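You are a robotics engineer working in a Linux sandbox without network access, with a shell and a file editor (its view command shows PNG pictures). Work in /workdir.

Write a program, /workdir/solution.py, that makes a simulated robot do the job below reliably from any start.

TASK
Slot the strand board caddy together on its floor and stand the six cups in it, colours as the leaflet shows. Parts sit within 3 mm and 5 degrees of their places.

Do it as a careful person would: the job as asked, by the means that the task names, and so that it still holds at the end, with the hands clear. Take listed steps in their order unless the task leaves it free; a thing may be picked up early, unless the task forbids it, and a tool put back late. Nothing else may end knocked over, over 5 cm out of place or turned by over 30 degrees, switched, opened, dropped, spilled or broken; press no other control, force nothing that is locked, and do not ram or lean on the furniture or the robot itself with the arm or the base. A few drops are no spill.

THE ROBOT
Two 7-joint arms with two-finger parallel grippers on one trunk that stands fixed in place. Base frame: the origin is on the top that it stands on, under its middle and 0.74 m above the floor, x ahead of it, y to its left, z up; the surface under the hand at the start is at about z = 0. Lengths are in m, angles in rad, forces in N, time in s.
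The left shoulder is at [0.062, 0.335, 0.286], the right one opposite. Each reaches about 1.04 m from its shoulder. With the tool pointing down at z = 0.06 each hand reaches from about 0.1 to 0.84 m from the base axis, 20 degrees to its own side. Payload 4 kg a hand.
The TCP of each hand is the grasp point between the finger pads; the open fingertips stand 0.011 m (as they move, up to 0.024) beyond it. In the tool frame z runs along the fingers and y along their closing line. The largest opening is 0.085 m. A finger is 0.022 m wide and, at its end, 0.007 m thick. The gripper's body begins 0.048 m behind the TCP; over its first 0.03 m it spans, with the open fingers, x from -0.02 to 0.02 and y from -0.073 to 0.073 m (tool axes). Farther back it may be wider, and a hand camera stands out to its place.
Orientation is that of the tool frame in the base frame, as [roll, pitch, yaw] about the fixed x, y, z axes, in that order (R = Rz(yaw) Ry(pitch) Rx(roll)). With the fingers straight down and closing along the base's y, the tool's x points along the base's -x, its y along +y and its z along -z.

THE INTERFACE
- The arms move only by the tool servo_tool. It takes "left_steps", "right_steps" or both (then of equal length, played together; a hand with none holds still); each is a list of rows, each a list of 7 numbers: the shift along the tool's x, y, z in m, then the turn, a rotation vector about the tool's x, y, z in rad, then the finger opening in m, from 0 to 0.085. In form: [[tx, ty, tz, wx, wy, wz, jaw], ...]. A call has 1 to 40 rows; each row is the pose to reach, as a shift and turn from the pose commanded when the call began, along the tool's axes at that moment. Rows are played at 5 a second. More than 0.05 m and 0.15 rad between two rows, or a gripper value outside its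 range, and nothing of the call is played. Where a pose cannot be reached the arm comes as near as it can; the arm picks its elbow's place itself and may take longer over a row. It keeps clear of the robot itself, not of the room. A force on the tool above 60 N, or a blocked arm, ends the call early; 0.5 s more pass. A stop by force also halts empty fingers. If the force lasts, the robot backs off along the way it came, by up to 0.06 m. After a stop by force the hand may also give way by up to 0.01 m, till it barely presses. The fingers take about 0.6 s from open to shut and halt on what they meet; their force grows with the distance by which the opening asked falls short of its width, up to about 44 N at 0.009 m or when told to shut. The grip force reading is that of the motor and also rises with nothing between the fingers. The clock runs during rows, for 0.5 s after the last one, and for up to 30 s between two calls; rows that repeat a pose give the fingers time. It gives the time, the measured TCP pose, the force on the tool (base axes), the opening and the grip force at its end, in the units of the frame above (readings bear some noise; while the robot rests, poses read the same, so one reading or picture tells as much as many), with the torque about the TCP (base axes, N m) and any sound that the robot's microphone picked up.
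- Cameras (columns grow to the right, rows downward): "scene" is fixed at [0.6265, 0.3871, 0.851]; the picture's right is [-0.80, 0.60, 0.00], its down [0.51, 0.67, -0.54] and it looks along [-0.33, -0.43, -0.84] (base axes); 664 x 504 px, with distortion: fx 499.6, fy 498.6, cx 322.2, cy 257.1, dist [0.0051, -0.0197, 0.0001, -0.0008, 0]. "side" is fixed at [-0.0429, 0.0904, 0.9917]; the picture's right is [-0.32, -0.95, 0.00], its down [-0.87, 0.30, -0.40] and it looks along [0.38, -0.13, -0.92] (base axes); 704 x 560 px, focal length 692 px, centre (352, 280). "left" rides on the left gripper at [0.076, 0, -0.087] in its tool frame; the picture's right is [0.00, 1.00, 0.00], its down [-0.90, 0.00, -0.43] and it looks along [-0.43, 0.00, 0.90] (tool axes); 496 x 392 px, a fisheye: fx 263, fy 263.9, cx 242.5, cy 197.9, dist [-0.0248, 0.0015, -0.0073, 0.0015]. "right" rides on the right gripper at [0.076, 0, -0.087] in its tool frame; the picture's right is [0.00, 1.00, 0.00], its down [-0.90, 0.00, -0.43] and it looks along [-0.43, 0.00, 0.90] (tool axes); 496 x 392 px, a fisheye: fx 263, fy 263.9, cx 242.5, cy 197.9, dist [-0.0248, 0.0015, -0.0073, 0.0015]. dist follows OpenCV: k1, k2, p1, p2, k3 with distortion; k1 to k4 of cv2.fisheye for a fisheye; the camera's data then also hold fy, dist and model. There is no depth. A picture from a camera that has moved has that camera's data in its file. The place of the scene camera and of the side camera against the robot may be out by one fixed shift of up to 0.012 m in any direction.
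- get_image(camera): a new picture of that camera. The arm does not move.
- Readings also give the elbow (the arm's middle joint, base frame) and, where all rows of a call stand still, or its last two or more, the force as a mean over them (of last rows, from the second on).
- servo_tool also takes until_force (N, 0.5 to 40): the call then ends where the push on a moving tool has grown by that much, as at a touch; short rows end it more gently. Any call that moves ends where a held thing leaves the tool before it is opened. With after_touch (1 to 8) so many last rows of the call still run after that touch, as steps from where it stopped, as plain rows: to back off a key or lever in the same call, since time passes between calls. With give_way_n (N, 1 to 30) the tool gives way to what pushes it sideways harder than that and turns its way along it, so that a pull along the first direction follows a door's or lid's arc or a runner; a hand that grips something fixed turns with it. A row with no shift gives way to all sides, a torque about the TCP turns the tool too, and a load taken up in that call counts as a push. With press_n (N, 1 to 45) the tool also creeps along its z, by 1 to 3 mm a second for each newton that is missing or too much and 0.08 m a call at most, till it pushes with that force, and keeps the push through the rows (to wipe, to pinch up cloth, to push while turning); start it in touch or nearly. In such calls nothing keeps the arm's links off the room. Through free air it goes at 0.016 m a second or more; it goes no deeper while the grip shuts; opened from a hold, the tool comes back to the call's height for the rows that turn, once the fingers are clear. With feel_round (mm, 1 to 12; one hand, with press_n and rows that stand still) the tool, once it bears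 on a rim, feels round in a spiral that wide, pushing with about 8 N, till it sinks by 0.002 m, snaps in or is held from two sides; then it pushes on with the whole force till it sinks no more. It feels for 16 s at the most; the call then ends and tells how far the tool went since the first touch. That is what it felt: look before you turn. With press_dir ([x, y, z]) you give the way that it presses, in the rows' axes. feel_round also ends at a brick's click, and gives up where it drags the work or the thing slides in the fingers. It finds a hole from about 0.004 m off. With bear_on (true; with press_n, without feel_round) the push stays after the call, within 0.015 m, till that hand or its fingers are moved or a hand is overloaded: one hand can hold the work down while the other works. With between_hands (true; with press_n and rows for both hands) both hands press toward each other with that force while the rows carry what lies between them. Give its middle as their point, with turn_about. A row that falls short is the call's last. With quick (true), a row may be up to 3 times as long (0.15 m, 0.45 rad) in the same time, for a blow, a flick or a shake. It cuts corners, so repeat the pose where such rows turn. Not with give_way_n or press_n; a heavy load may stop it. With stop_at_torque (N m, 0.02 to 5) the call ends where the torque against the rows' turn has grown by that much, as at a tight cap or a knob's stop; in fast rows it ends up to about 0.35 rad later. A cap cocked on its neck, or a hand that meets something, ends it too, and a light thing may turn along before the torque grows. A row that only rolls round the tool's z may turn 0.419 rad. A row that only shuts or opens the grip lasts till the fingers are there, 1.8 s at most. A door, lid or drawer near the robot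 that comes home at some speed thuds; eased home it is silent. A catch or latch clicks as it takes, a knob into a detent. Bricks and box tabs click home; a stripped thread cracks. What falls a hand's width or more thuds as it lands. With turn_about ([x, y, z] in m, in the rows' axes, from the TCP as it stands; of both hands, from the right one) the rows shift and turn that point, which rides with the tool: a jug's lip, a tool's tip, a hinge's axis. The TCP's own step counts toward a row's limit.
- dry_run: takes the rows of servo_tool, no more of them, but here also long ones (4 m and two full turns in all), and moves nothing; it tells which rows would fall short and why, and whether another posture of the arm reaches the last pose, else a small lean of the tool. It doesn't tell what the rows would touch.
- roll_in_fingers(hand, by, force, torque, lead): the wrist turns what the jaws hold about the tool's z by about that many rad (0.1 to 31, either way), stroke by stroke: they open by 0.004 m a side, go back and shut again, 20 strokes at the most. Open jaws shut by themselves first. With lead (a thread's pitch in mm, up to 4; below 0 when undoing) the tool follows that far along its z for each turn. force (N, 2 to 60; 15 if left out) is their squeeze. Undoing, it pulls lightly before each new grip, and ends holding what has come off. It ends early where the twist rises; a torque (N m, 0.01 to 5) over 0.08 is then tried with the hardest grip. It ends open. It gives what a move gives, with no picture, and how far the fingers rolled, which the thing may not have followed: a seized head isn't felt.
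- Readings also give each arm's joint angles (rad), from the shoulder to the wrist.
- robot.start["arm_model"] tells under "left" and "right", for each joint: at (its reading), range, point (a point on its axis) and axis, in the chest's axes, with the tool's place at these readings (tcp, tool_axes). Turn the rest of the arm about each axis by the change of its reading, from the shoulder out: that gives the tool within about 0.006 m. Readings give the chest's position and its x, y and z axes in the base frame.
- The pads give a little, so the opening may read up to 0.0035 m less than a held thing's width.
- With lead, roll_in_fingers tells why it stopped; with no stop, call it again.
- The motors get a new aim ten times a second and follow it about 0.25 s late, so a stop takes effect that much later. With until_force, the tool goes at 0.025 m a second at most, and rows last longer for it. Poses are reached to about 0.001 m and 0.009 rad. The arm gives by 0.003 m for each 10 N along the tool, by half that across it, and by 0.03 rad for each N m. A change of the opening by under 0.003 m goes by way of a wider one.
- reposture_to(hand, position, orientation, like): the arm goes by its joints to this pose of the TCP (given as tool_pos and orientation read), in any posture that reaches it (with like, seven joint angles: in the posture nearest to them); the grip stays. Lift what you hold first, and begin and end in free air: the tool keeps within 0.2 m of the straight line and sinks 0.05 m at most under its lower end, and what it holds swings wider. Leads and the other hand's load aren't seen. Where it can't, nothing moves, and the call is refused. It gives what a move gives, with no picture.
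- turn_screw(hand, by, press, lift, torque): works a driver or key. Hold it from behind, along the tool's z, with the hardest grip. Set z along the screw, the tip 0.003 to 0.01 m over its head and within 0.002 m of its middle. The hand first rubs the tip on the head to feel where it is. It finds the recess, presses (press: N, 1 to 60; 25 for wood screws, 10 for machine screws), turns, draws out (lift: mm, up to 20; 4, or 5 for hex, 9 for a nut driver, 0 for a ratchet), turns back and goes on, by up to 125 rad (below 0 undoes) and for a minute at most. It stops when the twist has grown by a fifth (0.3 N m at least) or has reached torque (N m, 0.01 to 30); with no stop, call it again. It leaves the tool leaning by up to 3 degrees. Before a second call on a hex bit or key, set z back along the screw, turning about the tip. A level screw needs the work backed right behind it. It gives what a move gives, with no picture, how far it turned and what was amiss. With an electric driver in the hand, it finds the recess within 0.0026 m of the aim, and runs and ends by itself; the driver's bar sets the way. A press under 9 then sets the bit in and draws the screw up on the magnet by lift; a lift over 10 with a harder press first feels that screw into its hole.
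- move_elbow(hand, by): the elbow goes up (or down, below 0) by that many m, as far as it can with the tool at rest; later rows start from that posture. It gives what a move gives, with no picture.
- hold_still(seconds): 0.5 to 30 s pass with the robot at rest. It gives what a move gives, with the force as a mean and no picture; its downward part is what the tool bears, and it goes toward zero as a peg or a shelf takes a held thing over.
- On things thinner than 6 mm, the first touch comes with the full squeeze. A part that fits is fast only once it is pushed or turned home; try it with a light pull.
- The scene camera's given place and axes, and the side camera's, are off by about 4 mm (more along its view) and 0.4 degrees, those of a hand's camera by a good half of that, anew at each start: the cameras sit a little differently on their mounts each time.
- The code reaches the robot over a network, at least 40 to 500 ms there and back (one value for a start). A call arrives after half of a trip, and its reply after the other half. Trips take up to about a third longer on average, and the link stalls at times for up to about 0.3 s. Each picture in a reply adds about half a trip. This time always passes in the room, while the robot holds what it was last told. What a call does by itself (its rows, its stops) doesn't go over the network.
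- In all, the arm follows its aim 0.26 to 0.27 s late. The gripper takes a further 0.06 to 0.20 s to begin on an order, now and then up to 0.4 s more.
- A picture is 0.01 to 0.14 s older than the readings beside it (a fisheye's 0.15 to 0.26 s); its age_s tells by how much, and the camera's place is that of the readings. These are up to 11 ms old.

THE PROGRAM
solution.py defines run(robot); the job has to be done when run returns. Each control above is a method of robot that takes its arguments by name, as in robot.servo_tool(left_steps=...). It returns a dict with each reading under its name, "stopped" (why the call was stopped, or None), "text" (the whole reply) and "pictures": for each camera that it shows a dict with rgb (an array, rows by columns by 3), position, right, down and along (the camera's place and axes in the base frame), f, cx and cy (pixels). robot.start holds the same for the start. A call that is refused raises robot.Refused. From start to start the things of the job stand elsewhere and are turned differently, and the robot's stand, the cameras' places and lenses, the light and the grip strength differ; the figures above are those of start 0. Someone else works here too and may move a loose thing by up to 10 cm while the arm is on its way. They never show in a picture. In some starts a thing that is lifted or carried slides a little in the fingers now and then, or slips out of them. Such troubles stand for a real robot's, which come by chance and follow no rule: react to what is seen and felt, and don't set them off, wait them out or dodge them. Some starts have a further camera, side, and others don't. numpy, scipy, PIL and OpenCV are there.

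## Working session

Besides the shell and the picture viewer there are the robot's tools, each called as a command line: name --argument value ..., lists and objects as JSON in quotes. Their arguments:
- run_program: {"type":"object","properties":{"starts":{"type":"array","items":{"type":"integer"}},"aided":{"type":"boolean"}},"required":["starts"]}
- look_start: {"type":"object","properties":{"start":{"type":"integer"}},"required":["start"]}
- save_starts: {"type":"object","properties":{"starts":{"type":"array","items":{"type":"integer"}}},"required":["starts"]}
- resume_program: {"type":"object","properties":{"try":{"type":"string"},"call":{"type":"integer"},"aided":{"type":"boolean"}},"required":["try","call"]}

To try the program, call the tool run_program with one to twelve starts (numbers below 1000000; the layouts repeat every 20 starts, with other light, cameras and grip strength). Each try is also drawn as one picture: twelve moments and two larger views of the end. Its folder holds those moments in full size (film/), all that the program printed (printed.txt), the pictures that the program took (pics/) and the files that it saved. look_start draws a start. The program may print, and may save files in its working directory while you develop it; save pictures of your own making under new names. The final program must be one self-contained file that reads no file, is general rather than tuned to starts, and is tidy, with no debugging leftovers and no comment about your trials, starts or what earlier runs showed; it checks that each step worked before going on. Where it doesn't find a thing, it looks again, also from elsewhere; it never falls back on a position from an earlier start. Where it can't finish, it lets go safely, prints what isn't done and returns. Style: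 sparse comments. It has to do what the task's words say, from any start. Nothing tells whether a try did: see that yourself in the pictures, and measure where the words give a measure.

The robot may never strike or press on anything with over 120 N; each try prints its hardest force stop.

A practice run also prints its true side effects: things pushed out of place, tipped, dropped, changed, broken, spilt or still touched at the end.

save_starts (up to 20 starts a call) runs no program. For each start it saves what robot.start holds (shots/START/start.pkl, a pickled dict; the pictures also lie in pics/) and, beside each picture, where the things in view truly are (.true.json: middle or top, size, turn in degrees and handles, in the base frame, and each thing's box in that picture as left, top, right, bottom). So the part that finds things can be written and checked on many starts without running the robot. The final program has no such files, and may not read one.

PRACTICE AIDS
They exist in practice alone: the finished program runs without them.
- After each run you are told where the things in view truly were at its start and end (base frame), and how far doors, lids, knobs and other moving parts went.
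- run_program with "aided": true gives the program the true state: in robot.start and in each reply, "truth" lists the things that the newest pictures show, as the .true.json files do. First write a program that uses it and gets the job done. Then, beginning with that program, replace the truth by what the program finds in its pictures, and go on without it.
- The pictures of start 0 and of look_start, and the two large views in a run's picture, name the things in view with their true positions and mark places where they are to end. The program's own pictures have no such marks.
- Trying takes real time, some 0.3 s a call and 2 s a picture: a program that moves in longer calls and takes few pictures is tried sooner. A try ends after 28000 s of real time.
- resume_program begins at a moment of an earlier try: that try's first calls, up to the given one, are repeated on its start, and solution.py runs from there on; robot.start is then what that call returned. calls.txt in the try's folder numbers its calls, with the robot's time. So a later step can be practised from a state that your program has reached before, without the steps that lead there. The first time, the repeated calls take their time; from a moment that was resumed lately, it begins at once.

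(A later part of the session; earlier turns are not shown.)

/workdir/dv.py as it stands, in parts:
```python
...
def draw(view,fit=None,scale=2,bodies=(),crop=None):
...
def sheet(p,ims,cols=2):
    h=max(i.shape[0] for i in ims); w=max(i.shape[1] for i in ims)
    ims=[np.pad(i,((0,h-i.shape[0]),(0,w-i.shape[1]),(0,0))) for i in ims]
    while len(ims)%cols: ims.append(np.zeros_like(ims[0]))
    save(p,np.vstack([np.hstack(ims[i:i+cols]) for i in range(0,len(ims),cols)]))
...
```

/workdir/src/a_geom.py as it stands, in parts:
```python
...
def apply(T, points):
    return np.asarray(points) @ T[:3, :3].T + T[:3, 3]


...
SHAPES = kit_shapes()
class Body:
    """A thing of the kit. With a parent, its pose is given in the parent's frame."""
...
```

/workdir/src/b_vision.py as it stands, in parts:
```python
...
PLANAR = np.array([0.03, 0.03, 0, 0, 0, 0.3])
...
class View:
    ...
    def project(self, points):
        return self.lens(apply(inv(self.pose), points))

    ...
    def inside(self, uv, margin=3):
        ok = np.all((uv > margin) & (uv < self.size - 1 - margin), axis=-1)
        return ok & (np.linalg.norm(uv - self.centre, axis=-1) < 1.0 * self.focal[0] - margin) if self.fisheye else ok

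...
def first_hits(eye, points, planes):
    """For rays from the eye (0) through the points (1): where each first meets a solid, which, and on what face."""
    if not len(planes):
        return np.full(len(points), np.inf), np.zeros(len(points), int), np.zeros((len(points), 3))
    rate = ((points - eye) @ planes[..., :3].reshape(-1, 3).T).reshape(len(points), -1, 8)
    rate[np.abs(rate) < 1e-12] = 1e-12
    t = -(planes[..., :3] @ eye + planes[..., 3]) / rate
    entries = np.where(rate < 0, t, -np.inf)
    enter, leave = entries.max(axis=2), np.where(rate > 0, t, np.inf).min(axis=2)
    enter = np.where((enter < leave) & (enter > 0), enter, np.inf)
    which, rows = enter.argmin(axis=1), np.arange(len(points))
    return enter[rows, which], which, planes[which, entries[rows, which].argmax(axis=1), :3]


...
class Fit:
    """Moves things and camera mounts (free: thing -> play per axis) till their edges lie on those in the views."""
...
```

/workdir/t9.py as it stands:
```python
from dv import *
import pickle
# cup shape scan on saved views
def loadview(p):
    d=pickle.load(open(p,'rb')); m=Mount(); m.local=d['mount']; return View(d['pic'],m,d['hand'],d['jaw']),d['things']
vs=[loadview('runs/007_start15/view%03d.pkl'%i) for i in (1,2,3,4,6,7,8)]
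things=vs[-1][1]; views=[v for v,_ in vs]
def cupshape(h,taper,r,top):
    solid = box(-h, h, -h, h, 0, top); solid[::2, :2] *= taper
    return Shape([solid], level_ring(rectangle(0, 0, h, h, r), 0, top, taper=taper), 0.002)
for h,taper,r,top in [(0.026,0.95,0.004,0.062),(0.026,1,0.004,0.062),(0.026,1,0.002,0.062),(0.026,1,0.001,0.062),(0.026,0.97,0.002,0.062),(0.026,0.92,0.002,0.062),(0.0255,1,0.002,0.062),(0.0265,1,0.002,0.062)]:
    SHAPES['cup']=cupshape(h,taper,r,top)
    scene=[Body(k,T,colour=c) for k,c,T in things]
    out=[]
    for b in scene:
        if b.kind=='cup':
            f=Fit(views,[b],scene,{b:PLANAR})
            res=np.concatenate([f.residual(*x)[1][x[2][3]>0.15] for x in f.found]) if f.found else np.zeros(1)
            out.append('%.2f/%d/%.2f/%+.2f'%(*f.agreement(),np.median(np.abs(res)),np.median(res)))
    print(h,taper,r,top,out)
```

```bash
cd /workdir && python - <<'EOF'
import re
s=open('src/b_vision.py').read()
s=s.replace("    if not len(planes):\n        return np.full","    if not len(planes) or not len(points):\n        return np.full")
open('src/b_vision.py','w').write(s)
EOF
python t9.py
```

```text
0.026 0.95 0.004 0.062 ['0.37/263/1.12/+1.12', '0.83/114/0.22/+0.01', '0.70/271/0.80/+0.80', '0.80/102/0.62/+0.62', '0.42/296/1.05/+1.05', '0.81/108/0.69/+0.69']
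0.026 1 0.004 0.062 ['0.19/138/1.33/+1.33', '0.72/100/0.31/-0.01', '0.37/138/1.07/+1.07', '0.69/79/0.33/+0.33', '0.19/141/1.38/+1.38', '0.48/69/0.84/+0.84']
0.026 1 0.002 0.062 ['0.14/109/1.36/+1.36', '0.66/94/0.60/-0.17', '0.33/145/1.11/+1.11', '0.71/96/0.31/+0.30', '0.17/131/1.43/+1.43', '0.55/86/0.84/+0.84']
0.026 1 0.001 0.062 ['0.11/88/1.35/+1.35', '0.62/91/0.61/-0.14', '0.30/138/1.15/+1.15', '0.77/106/0.25/+0.20', '0.17/138/1.40/+1.40', '0.62/100/0.71/+0.71']
0.026 0.97 0.002 0.062 ['0.25/191/1.14/+1.14', '0.76/108/0.42/-0.06', '0.44/193/1.04/+1.04', '0.77/103/0.35/+0.35', '0.25/195/1.43/+1.43', '0.75/113/0.47/+0.46']
0.026 0.92 0.002 0.062 ['0.57/429/0.86/+0.86', '0.80/114/0.30/+0.10', '0.72/333/0.61/+0.61', '0.90/120/0.56/+0.56', '0.50/377/0.97/+0.96', '0.90/128/0.45/+0.44']
0.0255 1 0.002 0.062 ['0.26/199/1.09/+1.09', '0.64/89/0.60/-0.15', '0.50/220/0.92/+0.92', '0.67/90/0.43/+0.39', '0.29/217/1.12/+1.12', '0.68/100/0.53/+0.52']
0.0265 1 0.002 0.062 ['0.08/63/1.42/+1.42', '0.65/93/0.60/-0.16', '0.44/192/0.65/+0.65', '0.73/99/0.27/+0.26', '0.14/110/1.30/+1.30', '0.53/84/0.88/+0.88']
```

```bash
cd /workdir && sed -i 's/for h,taper,r,top in \[.*\]:/for h,taper,r,top in [(0.026,0.88,0.003,0.062),(0.026,0.85,0.003,0.062),(0.026,0.8,0.003,0.062),(0.0255,0.88,0.003,0.062),(0.0255,0.92,0.003,0.062),(0.025,0.92,0.003,0.062),(0.025,0.96,0.003,0.062),(0.0255,0.88,0.005,0.062),(0.0255,0.88,0.002,0.062)]:/' t9.py && cat >> t9.py <<'EOF'
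SHAPES['cup']=cupshape(0.026,0.88,0.003,0.062)
scene=[Body(k,T,colour=c) for k,c,T in things]
b=[b for b in scene if b.kind=='cup'][0]
f=Fit(views,[b],scene,{b:PLANAR})
ims=[]
for v in views:
    c=v.project(apply(b.pose,(0,0,0.03)))
    if v.inside(c,50): ims.append(draw(v,f,5,crop=(c[0]-50,c[1]-50,c[0]+50,c[1]+50)))
sheet('v/a.png',ims,3)
EOF
python t9.py
```

```text
0.026 0.88 0.003 0.062 ['0.88/638/0.39/+0.36', '0.99/139/0.22/-0.08', '0.93/388/0.27/+0.22', '0.91/116/0.13/+0.00', '0.82/578/0.42/+0.36', '1.00/131/0.21/+0.14']
0.026 0.85 0.003 0.062 ['0.89/628/0.36/+0.03', '0.67/92/0.41/-0.40', '0.90/372/0.24/-0.07', '0.88/111/0.40/-0.32', '0.85/588/0.44/+0.04', '1.00/126/0.19/-0.06']
0.026 0.8 0.003 0.062 ['0.65/447/0.49/-0.35', '0.47/64/0.27/-0.09', '0.66/271/0.62/-0.48', '0.69/86/0.56/+0.51', '0.60/395/0.66/-0.39', '0.78/97/0.61/-0.61']
0.0255 0.88 0.003 0.062 ['0.94/659/0.31/-0.03', '0.89/122/0.46/-0.46', '0.99/402/0.23/-0.18', '0.90/113/0.33/-0.26', '0.90/616/0.37/-0.09', '1.00/125/0.17/-0.10']
0.0255 0.92 0.003 0.062 ['0.90/639/0.36/+0.36', '0.98/135/0.20/+0.02', '0.99/413/0.26/+0.23', '0.91/116/0.20/+0.20', '0.80/577/0.46/+0.38', '0.99/128/0.21/+0.18']
0.025 0.92 0.003 0.062 ['0.97/691/0.25/+0.02', '0.94/133/0.19/-0.11', '0.99/409/0.22/-0.21', '0.90/114/0.17/-0.11', '0.88/631/0.32/-0.03', '0.99/126/0.13/-0.04']
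0.025 0.96 0.003 0.062 ['0.86/623/0.43/+0.41', '0.97/136/0.33/+0.08', '0.98/390/0.28/+0.20', '0.87/114/0.41/+0.41', '0.71/518/0.64/+0.57', '0.92/121/0.32/+0.31']
0.0255 0.88 0.005 0.062 ['0.86/571/0.36/-0.21', '0.91/124/0.21/-0.16', '0.91/326/0.28/-0.28', '0.91/87/0.45/+0.45', '0.82/519/0.47/-0.26', '1.00/120/0.24/-0.22']
0.0255 0.88 0.002 0.062 ['0.95/683/0.33/-0.00', '0.78/109/0.47/-0.47', '0.92/408/0.24/-0.14', '0.91/117/0.28/-0.23', '0.90/628/0.34/-0.00', '0.98/128/0.17/-0.05']
```

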